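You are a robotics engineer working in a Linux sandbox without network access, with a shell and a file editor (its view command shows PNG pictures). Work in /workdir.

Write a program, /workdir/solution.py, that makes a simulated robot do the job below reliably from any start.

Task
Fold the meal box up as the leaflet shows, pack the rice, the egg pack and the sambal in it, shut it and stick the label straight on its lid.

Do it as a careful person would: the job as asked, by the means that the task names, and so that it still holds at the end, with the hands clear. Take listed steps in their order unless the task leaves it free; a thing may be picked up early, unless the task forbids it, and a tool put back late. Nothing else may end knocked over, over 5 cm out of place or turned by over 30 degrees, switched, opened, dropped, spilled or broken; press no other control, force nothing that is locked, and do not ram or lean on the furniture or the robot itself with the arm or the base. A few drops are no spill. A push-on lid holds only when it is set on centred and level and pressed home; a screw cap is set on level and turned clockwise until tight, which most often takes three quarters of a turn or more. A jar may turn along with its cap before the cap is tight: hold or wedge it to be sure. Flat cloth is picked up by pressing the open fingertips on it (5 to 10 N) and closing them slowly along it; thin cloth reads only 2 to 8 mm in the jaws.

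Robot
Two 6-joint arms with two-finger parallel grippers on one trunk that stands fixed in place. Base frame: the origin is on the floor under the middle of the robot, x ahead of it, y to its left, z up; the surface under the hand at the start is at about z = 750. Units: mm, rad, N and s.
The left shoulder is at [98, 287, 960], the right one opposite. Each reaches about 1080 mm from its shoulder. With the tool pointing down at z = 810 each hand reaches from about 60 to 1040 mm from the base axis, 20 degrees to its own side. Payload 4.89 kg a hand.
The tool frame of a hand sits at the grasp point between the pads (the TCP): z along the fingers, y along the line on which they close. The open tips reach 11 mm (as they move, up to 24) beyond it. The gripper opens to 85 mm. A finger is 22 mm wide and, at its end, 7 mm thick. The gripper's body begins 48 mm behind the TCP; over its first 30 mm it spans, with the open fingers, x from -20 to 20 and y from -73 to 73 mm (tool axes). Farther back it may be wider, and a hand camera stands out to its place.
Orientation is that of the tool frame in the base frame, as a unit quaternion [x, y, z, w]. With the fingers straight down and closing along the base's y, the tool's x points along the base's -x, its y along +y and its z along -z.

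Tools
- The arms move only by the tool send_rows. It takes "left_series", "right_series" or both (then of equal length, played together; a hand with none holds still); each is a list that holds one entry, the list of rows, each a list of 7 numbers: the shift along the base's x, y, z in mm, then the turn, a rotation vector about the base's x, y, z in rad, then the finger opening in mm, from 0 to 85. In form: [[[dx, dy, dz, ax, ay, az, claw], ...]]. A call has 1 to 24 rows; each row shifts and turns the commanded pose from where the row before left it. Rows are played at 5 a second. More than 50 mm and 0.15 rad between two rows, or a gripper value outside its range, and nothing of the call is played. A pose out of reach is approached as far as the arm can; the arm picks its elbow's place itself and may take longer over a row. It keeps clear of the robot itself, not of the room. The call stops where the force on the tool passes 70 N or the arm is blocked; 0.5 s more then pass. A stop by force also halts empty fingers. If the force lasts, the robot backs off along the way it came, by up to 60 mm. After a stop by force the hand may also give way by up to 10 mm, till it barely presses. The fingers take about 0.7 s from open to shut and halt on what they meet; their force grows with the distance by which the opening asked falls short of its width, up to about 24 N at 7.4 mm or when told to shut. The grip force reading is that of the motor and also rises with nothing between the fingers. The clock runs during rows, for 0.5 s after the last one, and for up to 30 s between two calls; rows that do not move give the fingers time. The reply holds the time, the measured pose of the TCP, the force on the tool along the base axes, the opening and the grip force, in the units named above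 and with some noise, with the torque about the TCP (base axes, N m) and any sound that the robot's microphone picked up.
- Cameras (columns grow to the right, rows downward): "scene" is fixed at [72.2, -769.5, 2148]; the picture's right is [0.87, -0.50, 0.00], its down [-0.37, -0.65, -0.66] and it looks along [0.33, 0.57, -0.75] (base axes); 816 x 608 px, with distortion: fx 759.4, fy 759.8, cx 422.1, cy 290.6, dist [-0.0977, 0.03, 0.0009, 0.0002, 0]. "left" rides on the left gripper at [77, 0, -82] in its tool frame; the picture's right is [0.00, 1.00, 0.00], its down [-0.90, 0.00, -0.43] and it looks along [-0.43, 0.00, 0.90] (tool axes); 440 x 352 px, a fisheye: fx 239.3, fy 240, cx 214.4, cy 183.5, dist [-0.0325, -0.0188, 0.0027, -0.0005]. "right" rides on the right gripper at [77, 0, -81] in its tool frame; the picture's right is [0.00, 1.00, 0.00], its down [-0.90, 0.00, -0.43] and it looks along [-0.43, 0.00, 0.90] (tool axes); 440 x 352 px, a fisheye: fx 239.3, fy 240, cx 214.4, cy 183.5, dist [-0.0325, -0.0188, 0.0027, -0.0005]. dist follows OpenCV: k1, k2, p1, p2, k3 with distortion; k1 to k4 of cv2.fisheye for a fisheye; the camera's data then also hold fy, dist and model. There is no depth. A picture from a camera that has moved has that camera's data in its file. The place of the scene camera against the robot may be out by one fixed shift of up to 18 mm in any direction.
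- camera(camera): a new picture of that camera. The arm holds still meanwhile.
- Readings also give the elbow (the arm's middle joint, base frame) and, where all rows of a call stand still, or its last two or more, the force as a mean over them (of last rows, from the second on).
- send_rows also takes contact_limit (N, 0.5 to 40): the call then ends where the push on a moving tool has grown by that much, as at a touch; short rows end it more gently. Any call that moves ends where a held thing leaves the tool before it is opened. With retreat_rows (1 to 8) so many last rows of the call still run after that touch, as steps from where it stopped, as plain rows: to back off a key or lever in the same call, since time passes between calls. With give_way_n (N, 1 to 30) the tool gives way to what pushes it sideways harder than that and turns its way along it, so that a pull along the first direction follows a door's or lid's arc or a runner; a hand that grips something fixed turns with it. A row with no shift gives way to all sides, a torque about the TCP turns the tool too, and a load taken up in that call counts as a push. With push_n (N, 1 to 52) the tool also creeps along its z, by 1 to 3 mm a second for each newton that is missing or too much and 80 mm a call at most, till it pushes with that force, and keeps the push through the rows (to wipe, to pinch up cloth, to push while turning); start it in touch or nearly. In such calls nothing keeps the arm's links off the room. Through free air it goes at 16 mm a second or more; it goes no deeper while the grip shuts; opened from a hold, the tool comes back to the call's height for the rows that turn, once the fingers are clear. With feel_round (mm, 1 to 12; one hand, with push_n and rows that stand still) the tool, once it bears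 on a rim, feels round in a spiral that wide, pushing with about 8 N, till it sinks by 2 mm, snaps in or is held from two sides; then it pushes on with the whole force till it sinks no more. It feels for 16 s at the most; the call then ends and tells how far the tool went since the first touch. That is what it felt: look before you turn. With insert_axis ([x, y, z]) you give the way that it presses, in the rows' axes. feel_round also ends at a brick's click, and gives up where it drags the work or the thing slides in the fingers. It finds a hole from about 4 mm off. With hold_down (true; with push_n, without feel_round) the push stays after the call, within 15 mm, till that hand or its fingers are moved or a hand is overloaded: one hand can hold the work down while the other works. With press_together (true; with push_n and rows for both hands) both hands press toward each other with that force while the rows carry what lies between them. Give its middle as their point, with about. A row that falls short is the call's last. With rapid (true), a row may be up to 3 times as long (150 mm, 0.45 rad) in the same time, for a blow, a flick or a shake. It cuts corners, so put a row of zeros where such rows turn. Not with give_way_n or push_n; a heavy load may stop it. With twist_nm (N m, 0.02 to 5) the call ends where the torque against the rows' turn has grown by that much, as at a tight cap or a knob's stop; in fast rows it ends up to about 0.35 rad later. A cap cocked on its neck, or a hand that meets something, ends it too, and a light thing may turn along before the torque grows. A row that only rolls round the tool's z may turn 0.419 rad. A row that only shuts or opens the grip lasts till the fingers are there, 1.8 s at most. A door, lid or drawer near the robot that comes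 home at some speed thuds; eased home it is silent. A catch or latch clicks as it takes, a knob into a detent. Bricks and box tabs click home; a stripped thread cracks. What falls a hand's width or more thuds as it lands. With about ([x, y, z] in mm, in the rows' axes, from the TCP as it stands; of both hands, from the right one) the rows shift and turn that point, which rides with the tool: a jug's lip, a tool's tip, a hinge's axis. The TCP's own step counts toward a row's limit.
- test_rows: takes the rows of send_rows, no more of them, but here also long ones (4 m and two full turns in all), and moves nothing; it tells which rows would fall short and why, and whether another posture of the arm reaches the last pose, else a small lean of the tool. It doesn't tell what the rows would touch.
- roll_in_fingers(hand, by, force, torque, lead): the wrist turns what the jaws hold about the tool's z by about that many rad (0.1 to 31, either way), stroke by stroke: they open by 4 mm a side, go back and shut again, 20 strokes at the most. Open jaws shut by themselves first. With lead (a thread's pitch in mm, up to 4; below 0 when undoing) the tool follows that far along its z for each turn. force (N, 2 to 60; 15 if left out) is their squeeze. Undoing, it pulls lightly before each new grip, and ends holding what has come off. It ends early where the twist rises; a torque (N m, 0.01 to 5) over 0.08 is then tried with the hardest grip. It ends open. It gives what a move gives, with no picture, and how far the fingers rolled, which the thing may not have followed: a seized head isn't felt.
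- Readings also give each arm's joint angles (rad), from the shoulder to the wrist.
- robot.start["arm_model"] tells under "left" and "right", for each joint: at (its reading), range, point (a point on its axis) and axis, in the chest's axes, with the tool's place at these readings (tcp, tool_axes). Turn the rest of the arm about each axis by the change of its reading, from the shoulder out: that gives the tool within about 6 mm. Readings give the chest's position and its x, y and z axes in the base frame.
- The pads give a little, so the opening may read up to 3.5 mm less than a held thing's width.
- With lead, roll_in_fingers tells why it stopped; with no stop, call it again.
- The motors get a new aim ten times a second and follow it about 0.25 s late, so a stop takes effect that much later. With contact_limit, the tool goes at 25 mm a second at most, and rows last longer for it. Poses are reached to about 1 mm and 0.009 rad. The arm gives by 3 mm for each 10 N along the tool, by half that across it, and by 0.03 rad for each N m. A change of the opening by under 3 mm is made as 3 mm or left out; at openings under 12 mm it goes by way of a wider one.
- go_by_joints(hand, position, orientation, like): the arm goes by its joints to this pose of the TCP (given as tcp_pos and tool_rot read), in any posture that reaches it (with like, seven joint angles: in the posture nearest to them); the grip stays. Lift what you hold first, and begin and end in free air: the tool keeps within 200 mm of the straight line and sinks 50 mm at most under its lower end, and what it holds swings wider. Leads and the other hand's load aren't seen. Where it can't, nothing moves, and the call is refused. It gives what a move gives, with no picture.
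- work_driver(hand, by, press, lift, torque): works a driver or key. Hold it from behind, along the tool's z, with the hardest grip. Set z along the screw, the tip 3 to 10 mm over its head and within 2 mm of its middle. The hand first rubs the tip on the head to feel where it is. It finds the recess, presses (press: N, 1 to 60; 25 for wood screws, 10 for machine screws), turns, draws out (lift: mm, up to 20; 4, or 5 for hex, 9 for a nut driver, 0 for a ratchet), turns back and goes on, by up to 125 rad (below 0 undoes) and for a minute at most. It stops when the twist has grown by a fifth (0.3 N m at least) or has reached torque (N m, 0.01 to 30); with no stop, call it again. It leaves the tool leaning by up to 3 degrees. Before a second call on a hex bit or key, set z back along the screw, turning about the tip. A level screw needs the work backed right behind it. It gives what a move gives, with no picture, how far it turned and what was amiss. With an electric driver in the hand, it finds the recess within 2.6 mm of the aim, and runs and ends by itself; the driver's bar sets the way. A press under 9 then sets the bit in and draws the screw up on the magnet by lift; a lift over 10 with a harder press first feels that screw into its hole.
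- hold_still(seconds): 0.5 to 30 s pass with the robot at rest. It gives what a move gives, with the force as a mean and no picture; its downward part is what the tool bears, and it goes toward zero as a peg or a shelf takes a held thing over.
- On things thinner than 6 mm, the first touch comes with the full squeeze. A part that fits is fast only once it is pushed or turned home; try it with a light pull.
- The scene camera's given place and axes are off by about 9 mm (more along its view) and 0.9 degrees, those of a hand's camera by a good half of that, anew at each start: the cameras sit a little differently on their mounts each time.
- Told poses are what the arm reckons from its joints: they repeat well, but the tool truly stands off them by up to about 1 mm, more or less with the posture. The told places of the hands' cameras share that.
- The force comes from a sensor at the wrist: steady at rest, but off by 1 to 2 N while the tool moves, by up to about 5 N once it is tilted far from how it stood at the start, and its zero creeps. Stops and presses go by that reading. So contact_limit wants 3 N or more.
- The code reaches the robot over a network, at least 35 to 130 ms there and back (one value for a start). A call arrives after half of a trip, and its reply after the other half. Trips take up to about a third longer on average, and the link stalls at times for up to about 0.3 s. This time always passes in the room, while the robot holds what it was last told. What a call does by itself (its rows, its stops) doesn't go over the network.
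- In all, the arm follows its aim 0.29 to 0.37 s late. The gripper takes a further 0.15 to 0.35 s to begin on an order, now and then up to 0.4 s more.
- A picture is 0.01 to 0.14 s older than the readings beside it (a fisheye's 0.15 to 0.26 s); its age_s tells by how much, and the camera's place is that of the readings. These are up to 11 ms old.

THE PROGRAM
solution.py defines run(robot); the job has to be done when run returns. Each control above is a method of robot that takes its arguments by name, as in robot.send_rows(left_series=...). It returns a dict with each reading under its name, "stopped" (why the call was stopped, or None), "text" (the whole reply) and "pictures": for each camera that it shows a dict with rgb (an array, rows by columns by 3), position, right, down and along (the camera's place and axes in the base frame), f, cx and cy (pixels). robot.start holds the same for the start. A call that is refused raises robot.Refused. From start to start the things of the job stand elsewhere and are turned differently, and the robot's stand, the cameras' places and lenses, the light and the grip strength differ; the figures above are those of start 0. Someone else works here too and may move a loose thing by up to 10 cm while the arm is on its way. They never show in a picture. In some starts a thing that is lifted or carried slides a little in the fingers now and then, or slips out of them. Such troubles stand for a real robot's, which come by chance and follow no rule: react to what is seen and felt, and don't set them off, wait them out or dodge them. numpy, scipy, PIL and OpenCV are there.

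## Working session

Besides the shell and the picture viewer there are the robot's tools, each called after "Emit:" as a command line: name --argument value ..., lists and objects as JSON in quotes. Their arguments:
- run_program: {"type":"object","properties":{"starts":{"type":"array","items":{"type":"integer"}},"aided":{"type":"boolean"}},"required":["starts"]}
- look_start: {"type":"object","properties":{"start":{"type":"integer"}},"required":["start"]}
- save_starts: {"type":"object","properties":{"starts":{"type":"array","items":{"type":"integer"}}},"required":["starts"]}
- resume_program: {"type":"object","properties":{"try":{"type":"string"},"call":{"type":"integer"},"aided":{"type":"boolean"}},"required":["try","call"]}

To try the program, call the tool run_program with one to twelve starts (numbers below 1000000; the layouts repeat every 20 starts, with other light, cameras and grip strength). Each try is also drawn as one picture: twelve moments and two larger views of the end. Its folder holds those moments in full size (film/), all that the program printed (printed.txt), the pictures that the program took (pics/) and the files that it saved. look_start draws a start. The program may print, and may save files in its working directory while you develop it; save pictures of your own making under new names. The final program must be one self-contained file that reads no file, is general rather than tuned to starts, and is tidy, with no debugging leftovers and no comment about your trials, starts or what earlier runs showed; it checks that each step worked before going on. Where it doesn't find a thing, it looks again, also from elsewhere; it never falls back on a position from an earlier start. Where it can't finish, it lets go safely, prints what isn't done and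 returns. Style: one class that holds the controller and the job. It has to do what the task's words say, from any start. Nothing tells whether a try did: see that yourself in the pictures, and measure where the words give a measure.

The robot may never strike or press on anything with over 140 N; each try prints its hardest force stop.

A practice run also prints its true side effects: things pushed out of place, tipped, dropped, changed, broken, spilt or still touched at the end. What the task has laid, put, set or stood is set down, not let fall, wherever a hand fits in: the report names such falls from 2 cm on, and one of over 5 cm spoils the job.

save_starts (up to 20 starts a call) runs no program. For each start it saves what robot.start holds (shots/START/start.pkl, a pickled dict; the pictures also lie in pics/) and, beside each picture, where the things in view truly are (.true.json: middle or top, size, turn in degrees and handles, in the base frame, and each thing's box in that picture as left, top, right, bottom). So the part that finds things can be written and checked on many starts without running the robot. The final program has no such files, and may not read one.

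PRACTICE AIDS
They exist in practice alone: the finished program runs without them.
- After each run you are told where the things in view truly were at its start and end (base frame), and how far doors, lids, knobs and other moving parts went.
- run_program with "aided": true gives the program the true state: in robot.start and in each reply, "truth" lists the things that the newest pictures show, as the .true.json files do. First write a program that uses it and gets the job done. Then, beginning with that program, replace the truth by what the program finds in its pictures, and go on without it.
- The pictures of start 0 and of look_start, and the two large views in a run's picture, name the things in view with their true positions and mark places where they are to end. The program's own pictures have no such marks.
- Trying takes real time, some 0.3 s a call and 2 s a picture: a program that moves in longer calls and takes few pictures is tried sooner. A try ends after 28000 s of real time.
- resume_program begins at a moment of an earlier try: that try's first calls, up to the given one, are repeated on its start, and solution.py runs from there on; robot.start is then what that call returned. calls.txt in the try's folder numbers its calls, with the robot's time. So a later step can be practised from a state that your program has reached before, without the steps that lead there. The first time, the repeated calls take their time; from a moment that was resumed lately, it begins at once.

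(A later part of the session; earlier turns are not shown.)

```bash
cd /workdir; ls; wc -l *.py; cat job.py
```

```text
__pycache__
dev.py
fake.py
job.py
job_022.py
job_029.py
job_040.py
job_044.py
job_046.py
job_052.py
job_054.py
lab.py
lib.py
model.py
pics
plan.py
runs
shots
sol_steps.py
solution.py
start0
steps.py
t1.py
t2.py
t3.py
t4.py
t5.py
t6.py
t7.py
t8.py
t9.py
tools.py
tp.py
v
    88 dev.py
    44 fake.py
   735 job.py
   285 job_022.py
   408 job_029.py
   423 job_040.py
   415 job_044.py
   532 job_046.py
   587 job_052.py
   715 job_054.py
    13 lab.py
    85 lib.py
   121 model.py
    22 plan.py
     8 sol_steps.py
    13 solution.py
    24 steps.py
    23 t1.py
    70 t2.py
    12 t3.py
    25 t4.py
    13 t5.py
    21 t6.py
    16 t7.py
    23 t8.py
    13 t9.py
    53 tools.py
     8 tp.py
  4795 total
import re
from functools import partial

import numpy as np
from scipy.spatial.transform import Rotation as Rot

LEFT, RIGHT = 1, -1
HAND = {LEFT: 'left', RIGHT: 'right'}
DOWN = np.diag([-1.0, 1.0, -1.0])
CARD = 2.6
HALF_U, HALF_V, WALL = 60.4, 98.4, 73.0
PINCH, LAY, LABEL_V = 17.0, 36.0, -20.8
# width in the jaws, lean of the hand, place in the box (ahead, side)
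FOOD = {'rice': (50, 18, 14, LEFT), 'egg pack': (48, 18, 19, RIGHT), 'sambal': (47, 0, -29, 0)}


def rot(axis, degrees):
    return Rot.from_euler(axis, degrees, degrees=True).as_matrix()


def sin(degrees):
    return np.sin(np.radians(degrees))


def cos(degrees):
    return np.cos(np.radians(degrees))


def tool(turn=0.0, left=0.0, near=0.0):
    """Fingers down, turned about their own axis, the hand leaning to the left and toward the robot."""
    return rot('y', -near) @ rot('x', -left) @ rot('z', turn) @ DOWN


def tip_length(opening):
    """How far the fingertips reach beyond the TCP."""
    return 24 - 57 * (cos(6) - np.sqrt(1 - (opening / 114 - sin(6)) ** 2))


def chain(lengths, bends):
    """Reach and height of the lower free edge of a row of hinged panels."""
    a = np.cumsum(bends)
    return (np.dot(lengths, cos(a)) + CARD / 2 * sin(a[-1]),
            np.dot(lengths, sin(a)) + CARD / 2 * (1 - cos(a[-1])))


def beside(angle, length, height, lean):
    """Where the shut fingers' tip stands, out from a flap's hinge, when they touch its outside."""
    up = np.arange(0.0, 42)
    half = np.where(up < 7, 3.7 + np.sqrt(3.3 ** 2 - np.maximum(3.3 - up, 0) ** 2), 13)
    x = up * sin(lean) - half * cos(lean)
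    z = height + up * cos(lean) + half * sin(lean)
    along = (z - CARD / 2 + CARD / 2 * cos(angle)) / sin(angle)
    face = along * cos(angle) + CARD / 2 * sin(angle)
    return np.max((face - x)[along <= length]), height


def outline(corners, spacing=15.0):
    """Points along a closed polygon."""
    corners = np.array(corners, float)
    return np.vstack([np.linspace(a, b, int(np.linalg.norm(b - a) / spacing) + 1, endpoint=False)
                      for a, b in zip(corners, np.roll(corners, -1, 0))])


def mirrored(corners, side):
    return outline(np.array(corners) * [1, side])


def gap(points, poses, block):
    """Least distance from box-frame points to a rectangle (middle, turn, half sizes), for each pose x, y, turn of the box."""
    middle, turn, half = block
    z = np.exp(1j * np.radians(poses[:, 2:])) * (points @ [1, 1j]) + (poses[:, :2] - middle[:2]) @ [[1], [1j]]
    z = z * np.exp(-1j * np.radians(turn))
    x, y = np.abs(z.real) - half[0], np.abs(z.imag) - half[1]
    return (np.hypot(np.maximum(x, 0), np.maximum(y, 0)) + np.minimum(np.maximum(x, y), 0)).min(1)


def arm_span(side, tip, left, near, poses):
    """Distance from the shoulder to the wrist, with the fingertip at a point of the box, for each pose x, y, turn of the box."""
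    fingers, turn = tool(0, left, near)[:, 2], np.exp(1j * np.radians(poses[:, 2] * side))
    wrist = np.array(tip) - 266 * fingers
    flat = poses[:, 0] + 1j * side * poses[:, 1] + turn * complex(*wrist[:2]) - complex(*SHOULDER)
    ahead = np.sqrt(np.maximum(abs(flat) ** 2 - 134 ** 2, 1))
    lean = (turn * complex(*fingers[:2]) * (ahead - 134j) / flat).real
    return abs(ahead + 1j * (wrist[2] - 210) + 100 * (fingers[2] - 1j * lean) / np.hypot(lean, fingers[2]))


# Plan views in the box's frame (ahead, sideways) of what must stay clear of the other things.
BODY = [(-135, -150), (-135, 150), (95, 150), (95, -150)]
FLAT_SIDE = [(-62, 100), (-62, 251), (62, 251), (62, 100)]
EDGE_FINGER = [(-12, 250), (-12, 276), (12, 276), (12, 250)]
WING_FINGER = [(225, 105), (225, 135), (252, 141), (266, 118)]
WING_HAND = [(200, 90), (200, 135), (322, 165), (333, 135), (310, 90)]
EAR_HAND = [(118, 135), (150, 238), (116, 275), (60, 275), (-205, 208), (-130, 125)]
EAR_KNUCKLE = [(122, 135), (114, 258), (25, 256), (-118, 190), (-114, 135)]
SIDE_HAND = [(-24, 190), (-22, 338), (22, 338), (24, 190)]
EAR_POSES = [((105, 139, 14), 47, 0), ((25, 133, 40), 52, 0), ((-112, 142, 90), 26, 16), ((-106, 140, 45), 28, 19)]
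HOLDER = [(-66, 205), (-66, 256), (66, 256), (66, 205)]
SHOULDER = (60, 420)
# working hand, its outline, the other hand's outline, and its poses (fingertip, lean sideways, lean toward the robot) nearest to the shoulder
STAGES = {'right ears': (RIGHT, EAR_HAND, FLAT_SIDE, EAR_POSES), 'left ears': (LEFT, EAR_KNUCKLE, HOLDER, EAR_POSES),
          'left side': (LEFT, EDGE_FINGER, BODY, [((0, 255, 8), 22, 0)]), 'right side': (RIGHT, SIDE_HAND, BODY, [((0, 255, 8), 22, 0)]),
          'packing': (RIGHT, EDGE_FINGER, BODY, [((-80, 56, 110), 0, 54)])}


class Job:
    def __init__(self, robot):
        self.robot = robot
        self.state = robot.start
        self.aim = {s: self.pose(s) for s in HAND}
        self.grip = {s: float(np.clip(self.read(s, 'gripper_width'), 0, 85)) for s in HAND}
        self.origin = np.array([0.0, 0.0, 750.0])
        self.axes = np.eye(3)
        self.shape = {}

    # ---------------------------------------------------------------- moving
    def read(self, side, what):
        return np.array(self.state[HAND[side] + '_' + what], float)

    def pose(self, side):
        return self.read(side, 'tcp_pos'), Rot.from_quat(self.read(side, 'tool_rot')).as_matrix()

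    def tip(self, side):
        p, r = self.pose(side)
        return self.axes.T @ (p + r[:, 2] * tip_length(self.grip[side]) - self.origin)

    def place(self):
        return np.array([*self.origin[:2], np.degrees(np.arctan2(self.axes[1, 0], self.axes[0, 0]))])

    def at(self, point, orientation, opening=0.0, across=0.0):
        r = self.axes @ orientation
        return self.origin + self.axes @ np.array(point, float) - r @ [0, across, tip_length(opening)], r, opening

    def by(self, side, shift, opening=None):
        p, r = self.aim[side]
        return p + self.axes @ np.array(shift, float), r, self.grip[side] if opening is None else opening

    def send(self, rows, **options):
        self.state = self.robot.send_rows(**{HAND[s] + '_series': [r] for s, r in rows.items()}, **options)
        return self.state['stopped']

    def move(self, ways, step=48.0, turn=0.145, rest=0, carrying=False, **options):
        """Takes the hands through their lists of (position, orientation, opening); returns why it stopped short, if it did."""
        rows, poses = {}, {}
        for side, way in ways.items():
            (p0, r0), rows[side], poses[side] = self.aim[side], [], []
            if Rot.from_matrix(way[0][1] @ r0.T).magnitude() > 2.3:
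                way = [((p0 + way[0][0]) / 2, DOWN, way[0][2])] + way
            for p, r, opening, *pace in way:
                d, w = p - p0, Rot.from_matrix(r @ r0.T).as_rotvec()
                n = int(max(1, np.ceil(np.linalg.norm(d) / (pace[0] if pace else step)), np.ceil(np.linalg.norm(w) / turn)))
                rows[side] += [[*map(float, d / n), *map(float, w / n), float(opening)]] * n
                poses[side] += [(p0 + d * k / n, Rot.from_rotvec(w * k / n).as_matrix() @ r0, opening) for k in range(1, n + 1)]
                p0, r0 = p, r
        count = max(map(len, rows.values())) + rest
        for r in rows.values():
            r += [[0.0] * 6 + r[-1][6:]] * (count - len(r))
        for i in range(0, count, 24):
            stopped = self.send({s: r[i:i + 24] for s, r in rows.items()}, **options)
            if stopped:
                row = re.search(r'row (\d+)', self.state['text'])
                reached = i + int(row[1]) if row else i + 1
                for side in ways:
                    self.aim[side], self.grip[side] = self.pose(side), rows[side][reached - 1][6]
                if 'left the tool' not in stopped or carrying:
                    return stopped
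                remaining = {s: p[min(reached, len(p)) - 1:] for s, p in poses.items()}
                return self.move(remaining, rest=rest, **options)
        for side, way in ways.items():
            self.aim[side], self.grip[side] = way[-1][:2], way[-1][2]

    def push(self, side, direction, force, rows=8, **options):
        self.send({side: [[0.0] * 6 + [self.grip[side]]] * rows}, push_n=force,
                  insert_axis=[float(x) for x in self.axes @ direction], **options)
        self.aim[side] = self.pose(side)

    def withdraw(self, side, shift, opening=None, **options):
        self.move({side: [self.by(side, shift, opening)]}, rest=1, **options)
        self.aim[side] = self.pose(side)

    def hold(self, side, force):
        self.push(side, [0, 0, -1], force, hold_down=True)

    def wait(self, seconds):
        self.state = self.robot.hold_still(seconds=seconds)

    def note(self, text):
        pass

    # ---------------------------------------------------------------- folding
    def catch_edge(self, side, inward, force):
        """Lands the shut fingers beside a flat flap and presses them against its cut edge."""
        if self.move({side: [self.by(side, [0, 0, -7.5])]}, step=0.7, contact_limit=3):
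            self.push(side, [0, 0, -1], 4, rows=5)
        else:
            self.move({side: [self.by(side, [0, 0, 3])]})
        self.note('landed')
        self.push(side, inward, force, rows=9)
        self.note('edge')

    def overlook(self, side):
        return self.at([-10, 240 * side, 230], tool(-90 * side, left=15 * side), 85)

    def approach(self, hover):
        """Takes the hands to their places over the box, and follows if it has been moved meanwhile."""
        for _ in range(4):
            self.move(hover())
            if self.locate() < 6:
                return
        raise RuntimeError('the box does not stay in its place')

    def let_go(self, side):
        self.withdraw(side, [0, 0, 22], min(self.grip[side] + 4, 85) if self.grip[side] else 0)

    def hold_base(self, side, start, r):
        """One hand presses the base on the table while the other one comes down to its start."""
        lean = tool(-90 * side, left=30 * side)
        self.approach(lambda: {side: [self.at([-22, 70 * side, 110], lean, 30)], -side: [self.at(start + [0, 0, 110], r)]})
        self.move({side: [self.at([-22, 0, 10], lean, 30)]})
        self.hold(side, 32)
        self.note('base held')
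        self.locate()

    def hold_flat_side(self, side, worker_way):
        r = tool(-90 * side, left=3 * side)
        self.move({side: [self.at([-25, 225 * side, 110], r, 80), self.at([0, 228 * side, 8], r, 80)], -side: worker_way})
        self.hold(side, 28)
        self.note('side held')
        self.locate()

    def behind_lid(self, side, angle, radius=176, s=120, lead=0.0):
        lean = np.interp(angle, [30, 70], [10, 0])
        x, z = beside(angle, radius, radius * sin(angle) - np.interp(angle, [30, 90], [28, 22]) * (sin(angle) if angle > 90 else 1), lean)
        return self.at([HALF_U + x - lead, s * side, z], tool(-90 * side, left=side * np.interp(s, [114, 120], [0, 12]), near=-lean))

    def before_front(self, side, angle, lead=0.0):
        lean = np.interp(angle, [50, 120], [22, 5])
        x, z = beside(angle, WALL, WALL * sin(angle) - 16 * (sin(angle) if angle > 90 else 1), lean)
        return self.at([-HALF_U - x + lead, -50 * side, z], tool(-90 * side, near=lean))

    def shifted(self, pose, shift):
        return (pose[0] + self.axes @ np.array(shift, float), *pose[1:])

    def fold_back(self, side):
        normal = np.array([0.944, 0.33 * side, 0])
        edge = np.array([231.5, 120 * side, 0])
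        r = tool(-70.7 * side)

        def arc(first, angles):
            x0, z0 = chain([WALL, 98], [first, 0])
            points = [chain([WALL, 98], [a, min(0.7 * (a - first), 13)]) for a in angles]
            return [self.by(side, [x - x0, 0, z - z0]) for x, z in points]

        start = edge + 13 * normal
        self.hold_base(-side, start, r)
        self.move({side: [self.at(start + [0, 0, 3], r)]}, rest=1)
        self.catch_edge(side, -normal, 9)
        way = arc(0, (1, 2.5, 5, 8, 12, 16, 20, 25, 30, 35, 40, 44))
        self.move({side: way}, step=15, rest=5)
        self.note('back lift')
        start = edge + 17 * normal + [0, 0, 3]
        r = tool(-70.7 * side, near=-10)
        self.move({side: way[::-1][1:5] + [self.at(start + [8, 0, 60], r), self.at(start, r)]}, step=25)
        self.note('back lifted')
        self.push(side, -normal, 5, rows=9)
        self.note('edge again')
        way = arc(7, (9, 12, 16, 21, 27, 34, 42, 50, 58, 66, 74, 80))
        self.move({side: way}, step=20)
        self.note('back lift 2')
        self.move({side: way[::-1][1:9]}, step=30)
        self.shape['back'] = 22
        self.note('back lifted 2')

        back = partial(self.behind_lid, side)
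        self.let_go(-side)
        self.hold_flat_side(-side, [back(22, 176, 114, -6)])
        path = [(a, 176, 114, 3) for a in (28, 36, 45, 55, 65, 75, 85, 95, 105, 115)]
        path += [(122, 160, 80), (128, 125, 30), (134, 103, -15), (143, 103, -15), (151, 103, -15), (157, 103, -15)]
        self.move({side: [back(*p) for p in path]}, step=25)
        self.wait(4)
        self.note('back held')
        self.move({side: [back(*p) for p in path[::-1][3:11]]}, step=35)
        self.withdraw(side, [15, 70 * side, 0])
        self.let_go(-side)
        self.move({s: [self.by(s, [0, 0, 110]), self.overlook(s)] for s in HAND})
        self.shape['back'] = 86
        self.note('back done')
        self.locate()

    def best_place(self, stage):
        """The way to a place for the box where the given stage, and if possible the later ones, can be done."""
        here = self.place()
        grid = np.stack(np.meshgrid(self.first_x + np.arange(-25, 146, 10), np.arange(-160, 221, 10), np.arange(-30, 31, 5)), -1)
        poses = np.vstack([here, grid.reshape(-1, 3)])
        x, y, turn = poses.T
        cost = (np.maximum(520 - x, 0) / 15) ** 2 + (np.maximum(x - 620, 0) / 30) ** 2 + (np.maximum(abs(y) - 50, 0) / 40) ** 2 + (turn / 7) ** 2
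        cost += np.abs(poses - here) @ [0.005, 0.005, 0.02] + 7 * (np.arange(len(poses)) > 0)
        blocks = {LEFT: self.board, RIGHT: self.feeder}

        def crowding(points, block):
            return (np.maximum(24 - gap(points, poses, block), 0) / 3) ** 2

        for name in list(STAGES)[list(STAGES).index(stage):]:
< truncated lines 367-512 >
... sin(slope) - 22, 22))
            return self.at([0, side * (HALF_V + s - lead), max(z, 5)], tool(0, left=22 * side))

        def roller(slope, lean, opening):
            return fingertip(175 + 51 * cos(slope) + 7 * sin(slope), 7 + 51 * sin(slope) - 7 * cos(slope), lean, opening, -1)

        def lifter(angle, radius, off, lean, opening):
            return fingertip(HALF_V + radius * cos(angle) + off * sin(angle), CARD / 2 + radius * sin(angle) - off * cos(angle), lean, opening, 1)

        def astride(z, near, opening):
            return self.at([0, side * (99.7 - max(opening, 9.5) / 2), z], tool(0, near=near), opening)

        self.move({side: [pusher(20, -12)]})
        way = [pusher(a) for a in (20, 28, 38, 50)]
        way += [roller(*p) for p in ((62, 22, 24), (72, 22, 24), (85, 25, 24), (100, 29, 30), (115, 35, 38), (130, 40, 46))]
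        way += [lifter(0, 86, -3.5, 40, 50), lifter(0, 82, -1.9, 40, 50), lifter(0, 78.5, -1.9, 40, 50)]
        self.move({side: way}, step=14)
        self.note('rolled over')
        way = [lifter(*p, 50) for p in ((3, 78, -1, 40), (7, 77.5, 0.5, 42), (12, 76.5, 2.5, 45), (20, 74, 4.6, 48), (32, 71, 4.6, 50),
                                        (45, 68, 4.6, 48), (60, 65, 4.6, 42), (74, 62, 4.6, 32), (86, 58, 4.6, 18), (88, 52, 4.6, 8))]
        self.move({side: way + [astride(45, 15, 48)]}, step=14)
        self.note('raised')
        self.let_go(-side)
        self.move({-side: [self.by(-side, [-10, -20 * side, 90]), self.by(-side, [-30, -150 * side, 140])]})
        self.note('holder gone')
        self.move({side: [astride(z, 15, opening) for z, opening in ((39, 42), (33, 36), (29, 31), (26, 26), (23, 21), (21, 16), (19, 12), (17, 8), (14, 8), (11, 8))]})
        self.note('down')
        self.push(side, [0, 0, -1], 52, rows=13)
        if 'click' not in self.state['text']:
            self.move({side: [self.by(side, [0, 0, -3.5])]}, step=0.7, rest=6)
        self.note('pressed')
        self.withdraw(side, [0, 0, 22], 50)
        self.note('opened')
        self.move({side: [self.by(side, [-10, 0, 80]), self.overlook(side)], -side: [self.overlook(-side)]})
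        self.shape.update({f'{HAND[side]} {part}': 90 for part in ('outer', 'top', 'inner', 'front ear', 'back ear')}, front=89, back=89)
        self.note('rolled')
        self.locate()

    # ---------------------------------------------------------------- packing
    def pack(self, name):
        width, near, u, side = FOOD[name]

        def holding(foot, axes, opening, back=0.0):
            r = axes @ tool(near=near)
            return foot + axes @ [0, 0, 7] - r[:, 2] * (tip_length(width) + back), r, opening

        foot, turn = self.find_food(name)
        turn = (turn + 100) % 180 - 100
        self.move({LEFT: [(foot + rot('z', turn) @ [0, 0, 190], rot('z', turn) @ tool(), 85)]})
        self.look()
        self.move({LEFT: [self.shifted(holding(foot, rot('z', turn), width + 18), [0, 0, 70])]})
        self.look()
        foot, turn = self.find_food(name)
        turn = (turn + 100) % 180 - 100
        grasp = holding(foot, rot('z', turn), width + 18)
        self.move({LEFT: [self.shifted(grasp, [0, 0, 35]), grasp]}, rest=1)
        self.note('at ' + name)
        self.move({LEFT: [self.by(LEFT, [0, 0, 0], 0)]}, rest=1)
        self.note('gripped')
        tilt = 22 * abs(side)
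        v = side * (31 + width / 2 * cos(tilt)) if side else -11

        def inside(opening, back=0.0):
            foot = self.origin + self.axes @ [u, v, CARD + 1 + width / 2 * sin(tilt)]
            return holding(foot, self.axes @ rot('x', tilt * side), opening, back)

        self.move({LEFT: [self.by(LEFT, [0, 0, 110]), self.shifted(inside(0), [-25 - u, 230 - v, 110])]}, carrying=True)
        self.locate()
        place = inside(0)
        self.move({LEFT: [self.shifted(place, [-25 - u, 90 - v, 110]), self.shifted(place, [-10, -12 * side, 100]),
                          self.shifted(place, [0, -10 * side, 15]), (*place, 8)]}, rest=1, carrying=True)
        self.note('placed')
        self.move({LEFT: [inside(width + 6)]}, rest=1)
        clear = inside(width + 6, 30)
        self.move({LEFT: [(*clear, 10), self.shifted(clear, [-20, 0, 95]), self.at([-40, 0, 190], tool(), 85)]})
        self.note('packed')
        self.locate()
        self.move({LEFT: [self.at([-50, 240, 190], tool(), 85)]})

    # ---------------------------------------------------------------- shutting
    def take_tuck(self, side):
        r = tool(-90 * side, near=-2)
        self.move({side: [self.at([50, 190 * side, 290], r, 85)]})
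        self.approach(lambda: {side: [self.at([68, 0, 290], r, 85)], -side: [self.overlook(-side)]})
        self.move({side: [self.at([65, 0, 232], r, 85)]})
        self.move({side: [self.by(side, [0, 0, 0], 0)]}, rest=1)
        self.hold(side, 8)
        self.note('tuck held')
        self.locate()

    def fold_wing(self, side):
        r = rot('z', 4 * side) @ tool(0, left=side * 60)

        def wing(angle, gap=0.0):
            along = np.array([-sin(angle), side * cos(angle), 0])
            out = np.array([cos(angle), side * sin(angle), 0])
            finger = max(-out @ r @ [x, y, -4] + 4 * np.hypot(*(out @ r)[::2]) for x in (-7, 7) for y in (-7, 7))
            finger = max(finger, *(-out @ r @ [x, y, -7] for x in (-11, 11) for y in (-13, 13)))
            return self.at([63, side * 86.9, 135] + np.interp(angle, [0, 90], [48, 42]) * along + (CARD / 2 + finger + gap) * out, r)

        self.take_tuck(-side)
        first = wing(0, 15)
        self.move({side: [self.shifted(first, [-60, 110 * side, 50]), self.shifted(first, [0, 60 * side, 20]), first]})
        self.move({side: [wing(a) for a in (0, 15, 30, 45, 60, 75, 90, 105, 120, 134, 144, 150)]}, step=14)
        self.note('wing')
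        self.wait(3)
        last = wing(70)
        self.move({side: [wing(a) for a in (130, 110, 90)] + [last, self.shifted(last, [-20, 70 * side, 20])]}, step=30)
        self.move({side: [self.overlook(side)]})
        self.shape[HAND[side] + ' wing'] = 86
        self.note('wing done')
        self.locate()

    def leave_tuck(self, side):
        self.move({side: [self.by(side, [0, 0, 3], 50)]}, rest=1)
        self.move({side: [self.by(side, [0, 0, 65]), self.by(side, [-10, 200 * side, 65]), self.overlook(side)]})

    def fold_tuck(self, side):
        """Turns the pinched tuck flap about its crease."""
        p, r = self.pose(side)
        crease = self.origin + self.axes @ [self.tip(side)[0], 0, 190]

        def turned(angle, back=0.0, opening=0):
            turn = self.axes @ rot('y', -angle) @ self.axes.T
            return crease + self.axes @ [angle / 8, 0, 0] + turn @ (p - crease - back * r[:, 2]), turn @ r, opening

        self.move({side: [turned(a) for a in range(8, 81, 8)]})
        self.note('tuck')
        self.wait(3)
        self.move({side: [turned(a) for a in (72, 64, 56, 48)]})
        self.move({side: [turned(48, 0, 40)]}, rest=1)
        self.move({side: [turned(48, 55, 40)]})
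        self.shape['tuck'] = 46
        self.note('tuck done')
        self.locate()

    def shut_lid(self, side):
        def fingertip_on(lid, tuck, along_lid, along_tuck):
            """Fingertip contacts on the outsides of the lid and the tuck flap, in the side view."""
            crease = np.array([HALF_U - 117.5 * sin(lid), 74.3 + 117.5 * cos(lid)])
            a = lid + tuck
            return (crease + along_lid * np.array([sin(lid), -cos(lid)]) + 4.6 * np.array([cos(lid), sin(lid)]),
                    crease + along_tuck * np.array([-sin(a), cos(a)]) + 4.6 * np.array([cos(a), sin(a)]))

        def jaws(point, near, opening, finger):
            r = tool(-90 * side, near=near)
            return self.at(np.array([point[0], 15 * side, point[1]]) + 3.3 * r[:, 2], r, opening, across=finger * side * (opening / 2 + 3.3))

        def astride(lid, tuck, along_lid, along_tuck):
            back, front = fingertip_on(lid, tuck, along_lid, along_tuck)
            d = back - front
            return jaws(back, np.degrees(np.arctan2(d[1], d[0])), np.hypot(*d) - 6.6, 1)

        r = tool(90 * side, left=-18 * side)
        self.move({-side: [self.at([0, -150 * side, 130], r, 40), self.at([0, -103 * side, 82], r, 40)],
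                   side: [self.shifted(jaws(fingertip_on(0, 44, 0, 50)[1], 0, 50, -1), [0, 0, 25])]})
        self.hold(-side, 20)
        self.note('wall held')
        self.locate()
        for way in ([jaws(fingertip_on(lid, tuck, 0, 49)[1], 0, 50, -1) for lid, tuck in ((0, 46), (4, 58), (7, 70), (7, 82))],
                    [jaws(fingertip_on(lid, tuck, 0, 47)[1], -5, 48, -1) for lid, tuck in ((6, 93), (4, 104))] + [astride(4, 116, 30, 45)],
                    [astride(a, 116, 30 + a / 7, 45 - a / 20) for a in range(10, 65, 6)],
                    [jaws(fingertip_on(lid, 0, at, 0)[0], near, 42, 1) for lid, at, near in ((67, 30, 20), (71, 24, 12), (77, 24, 5), (84, 25, 0), (90, 26, 0))]):
            self.move({side: way}, step=14)
            self.note('lid')
        self.push(side, [0, 0, -1], 10, rows=10)
        self.note('lid pressed')
        self.withdraw(side, [0, 0, 60])
        self.let_go(-side)
        self.move({s: [self.overlook(s)] for s in HAND})
        self.shape.update({'lid': 91, 'tuck': 90, 'left wing': 90, 'right wing': 90})
        self.note('lid shut')
        self.locate()

    # ---------------------------------------------------------------- labelling
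    def peel_label(self):
        """Takes the label off the feeder by a corner; its front third bends up about a line 15 mm before its middle."""
        middle, turn = self.find_label()
        axes = rot('z', turn)
        self.move({RIGHT: [(middle + axes @ [10, 0, 110], axes @ tool(), 85)]})
        self.look()
        self.move({RIGHT: [(middle + axes @ [0, -20, 70], axes @ tool(70, near=10), 85)]})
        self.look()
        middle, turn = self.find_label()
        axes = rot('z', turn)

        def pinch(angle, opening=0, shift=(0, 0, 0)):
            r = axes @ tool(90, near=90 - angle)
            return middle + axes @ np.add([-15.3, -35, 0], shift) - r[:, 2] * (PINCH + tip_length(0)), r, opening

        self.move({RIGHT: [pinch(62, 36, (-20, 0, 35))]})
        self.look()
        self.move({RIGHT: [pinch(62, 36, (-20, 0, -16)), (*pinch(62, 36, (-2.5, 0, -16)), 7), (*pinch(62, 36), 5)]}, rest=1)
        self.note('scooped')
        self.move({RIGHT: [pinch(62)]}, rest=2)
        self.note('pinched')
        self.move({RIGHT: [pinch(a) for a in range(66, 91, 6)]}, rest=1, carrying=True)
        self.note('turned')
        self.move({RIGHT: [pinch(90, shift=(3, 0, 15))]}, step=2, rest=1, carrying=True)
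        self.note('peel')
        self.move({RIGHT: [pinch(90, shift=(20, 0, 100))]}, step=20, carrying=True)
        self.note('peeled')

    def lay_label(self):
        top, v = 76.0, LABEL_V - 35

        def pinch(slope, opening=0, shift=(0, 0, 0)):
            hinge = np.array([46 - 61.3 * cos(slope), v, top + 61.3 * sin(slope)])
            r = tool(90, near=90 - LAY)
            p, r, _ = self.at(hinge + shift - PINCH * r[:, 2], r)
            return p, r, opening

        self.move({RIGHT: [pinch(LAY, shift=(0, -60, 60)), pinch(LAY, shift=(0, 0, 25))], LEFT: [self.at([10, 40, 190], tool(-90, left=15), 85)]}, rest=2, carrying=True)
        self.note('over lid')
        self.locate()
        self.move({RIGHT: [pinch(a) for a in (LAY, 30, 25, 20, 15, 10, 5, 1)]}, step=4, rest=1, carrying=True)
        self.note('laid')
        self.look()
        r = tool(-90, left=15)
        self.move({LEFT: [self.at([15, LABEL_V, top + 30], r, 24), self.at([15, LABEL_V, top + 3], r, 24)]})
        self.hold(LEFT, 8)
        self.move({RIGHT: [pinch(1, 8)]}, rest=2)
        self.move({RIGHT: [pinch(1, 8, (-25, 0, 10))]}, step=3)
        self.note('out')
        self.move({RIGHT: [self.by(RIGHT, [-12, 0, 25]), self.overlook(RIGHT)]})
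        self.withdraw(LEFT, [0, 0, 15])
        for u in (30, 0, -30):
            for opening in (0, 60):
                self.move({LEFT: [self.by(LEFT, [0, 0, 8]), self.at([u, LABEL_V, top + 12], tool(), opening), self.at([u, LABEL_V, top + 2], tool(), opening)]})
                self.push(LEFT, [0, 0, -1], 8, rows=6)
        self.move({LEFT: [self.by(LEFT, [0, 0, 40]), self.at([0, 0, 210], tool(), 85)]})
        self.note('labelled')
        self.locate()

    # ---------------------------------------------------------------- the job
    def survey(self):
        for side in HAND:
            self.move({-side: [self.at([0, -330 * side, 280], tool(60 * side), 85)]})
            for point, r in (([90, 20, 330], tool(-10 * side)), ([60, 70, 230], tool(-90 * side)),
                             ([30, 150, 130], tool(-75 * side, left=35 * side)), ([-20, 60, 130], tool(0, near=25))):
                self.move({side: [self.at(np.multiply(point, [1, side, 1]), r, 85)]}, rest=1)
                self.look()
        self.move({s: [self.overlook(s)] for s in HAND})

    def wing_trouble(self, side):
        """How far a hand lacks room or reach at its wing of the flat lid."""
        room = min(gap(mirrored(hand, side), self.place()[None], block)[0] for hand, block in ((WING_FINGER, self.board), (WING_HAND, self.feeder)))
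        way = np.linalg.norm((self.origin + self.axes @ [290, 125 * side, 0])[:2] - np.multiply(SHOULDER, [1, side]))
        return 3 * max(8 - room, 0) + max(way - 800, 0) / 5

    def turn_blank(self):
        """Pushes the left side flap toward the robot, which swings the lid away from the feeder."""
        start, r = np.array([76, 205, 0]), tool(-90)
        self.approach(lambda: {LEFT: [self.at(start + [0, 0, 110], r)]})
        self.move({LEFT: [self.at(start + [0, 0, 3], r)]}, rest=1)
        self.push(LEFT, [0, 0, -1], 3, rows=6)
        self.move({LEFT: [self.by(LEFT, [-75, 0, 0])]}, step=6, rest=1, push_n=3)
        self.note('blank pushed')
        self.aim[LEFT] = self.pose(LEFT)
        self.move({LEFT: [self.by(LEFT, [8, 0, 3]), self.by(LEFT, [10, 0, 80]), self.overlook(LEFT)]})
        self.locate()
        self.note('blank turned')

    def work(self):
        self.survey()
        for _ in range(3):
            if min(map(self.wing_trouble, HAND)) > 16:
                self.turn_blank()
        self.fold_back(min((RIGHT, LEFT), key=self.wing_trouble))
        self.make_room('right ears')
        self.fold_front(RIGHT)
        self.fold_ears(RIGHT)
        self.make_room('left ears')
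        self.fold_ears(LEFT)
        self.stand_walls(LEFT)
        for side in HAND:
            self.make_room(HAND[side] + ' side')
            self.roll_side(side)
        self.make_room('packing')
        for name in FOOD:
            self.pack(name)
        self.fold_wing(LEFT)
        self.leave_tuck(RIGHT)
        self.fold_wing(RIGHT)
        self.fold_tuck(LEFT)
        self.shut_lid(LEFT)
        self.peel_label()
        self.lay_label()
```

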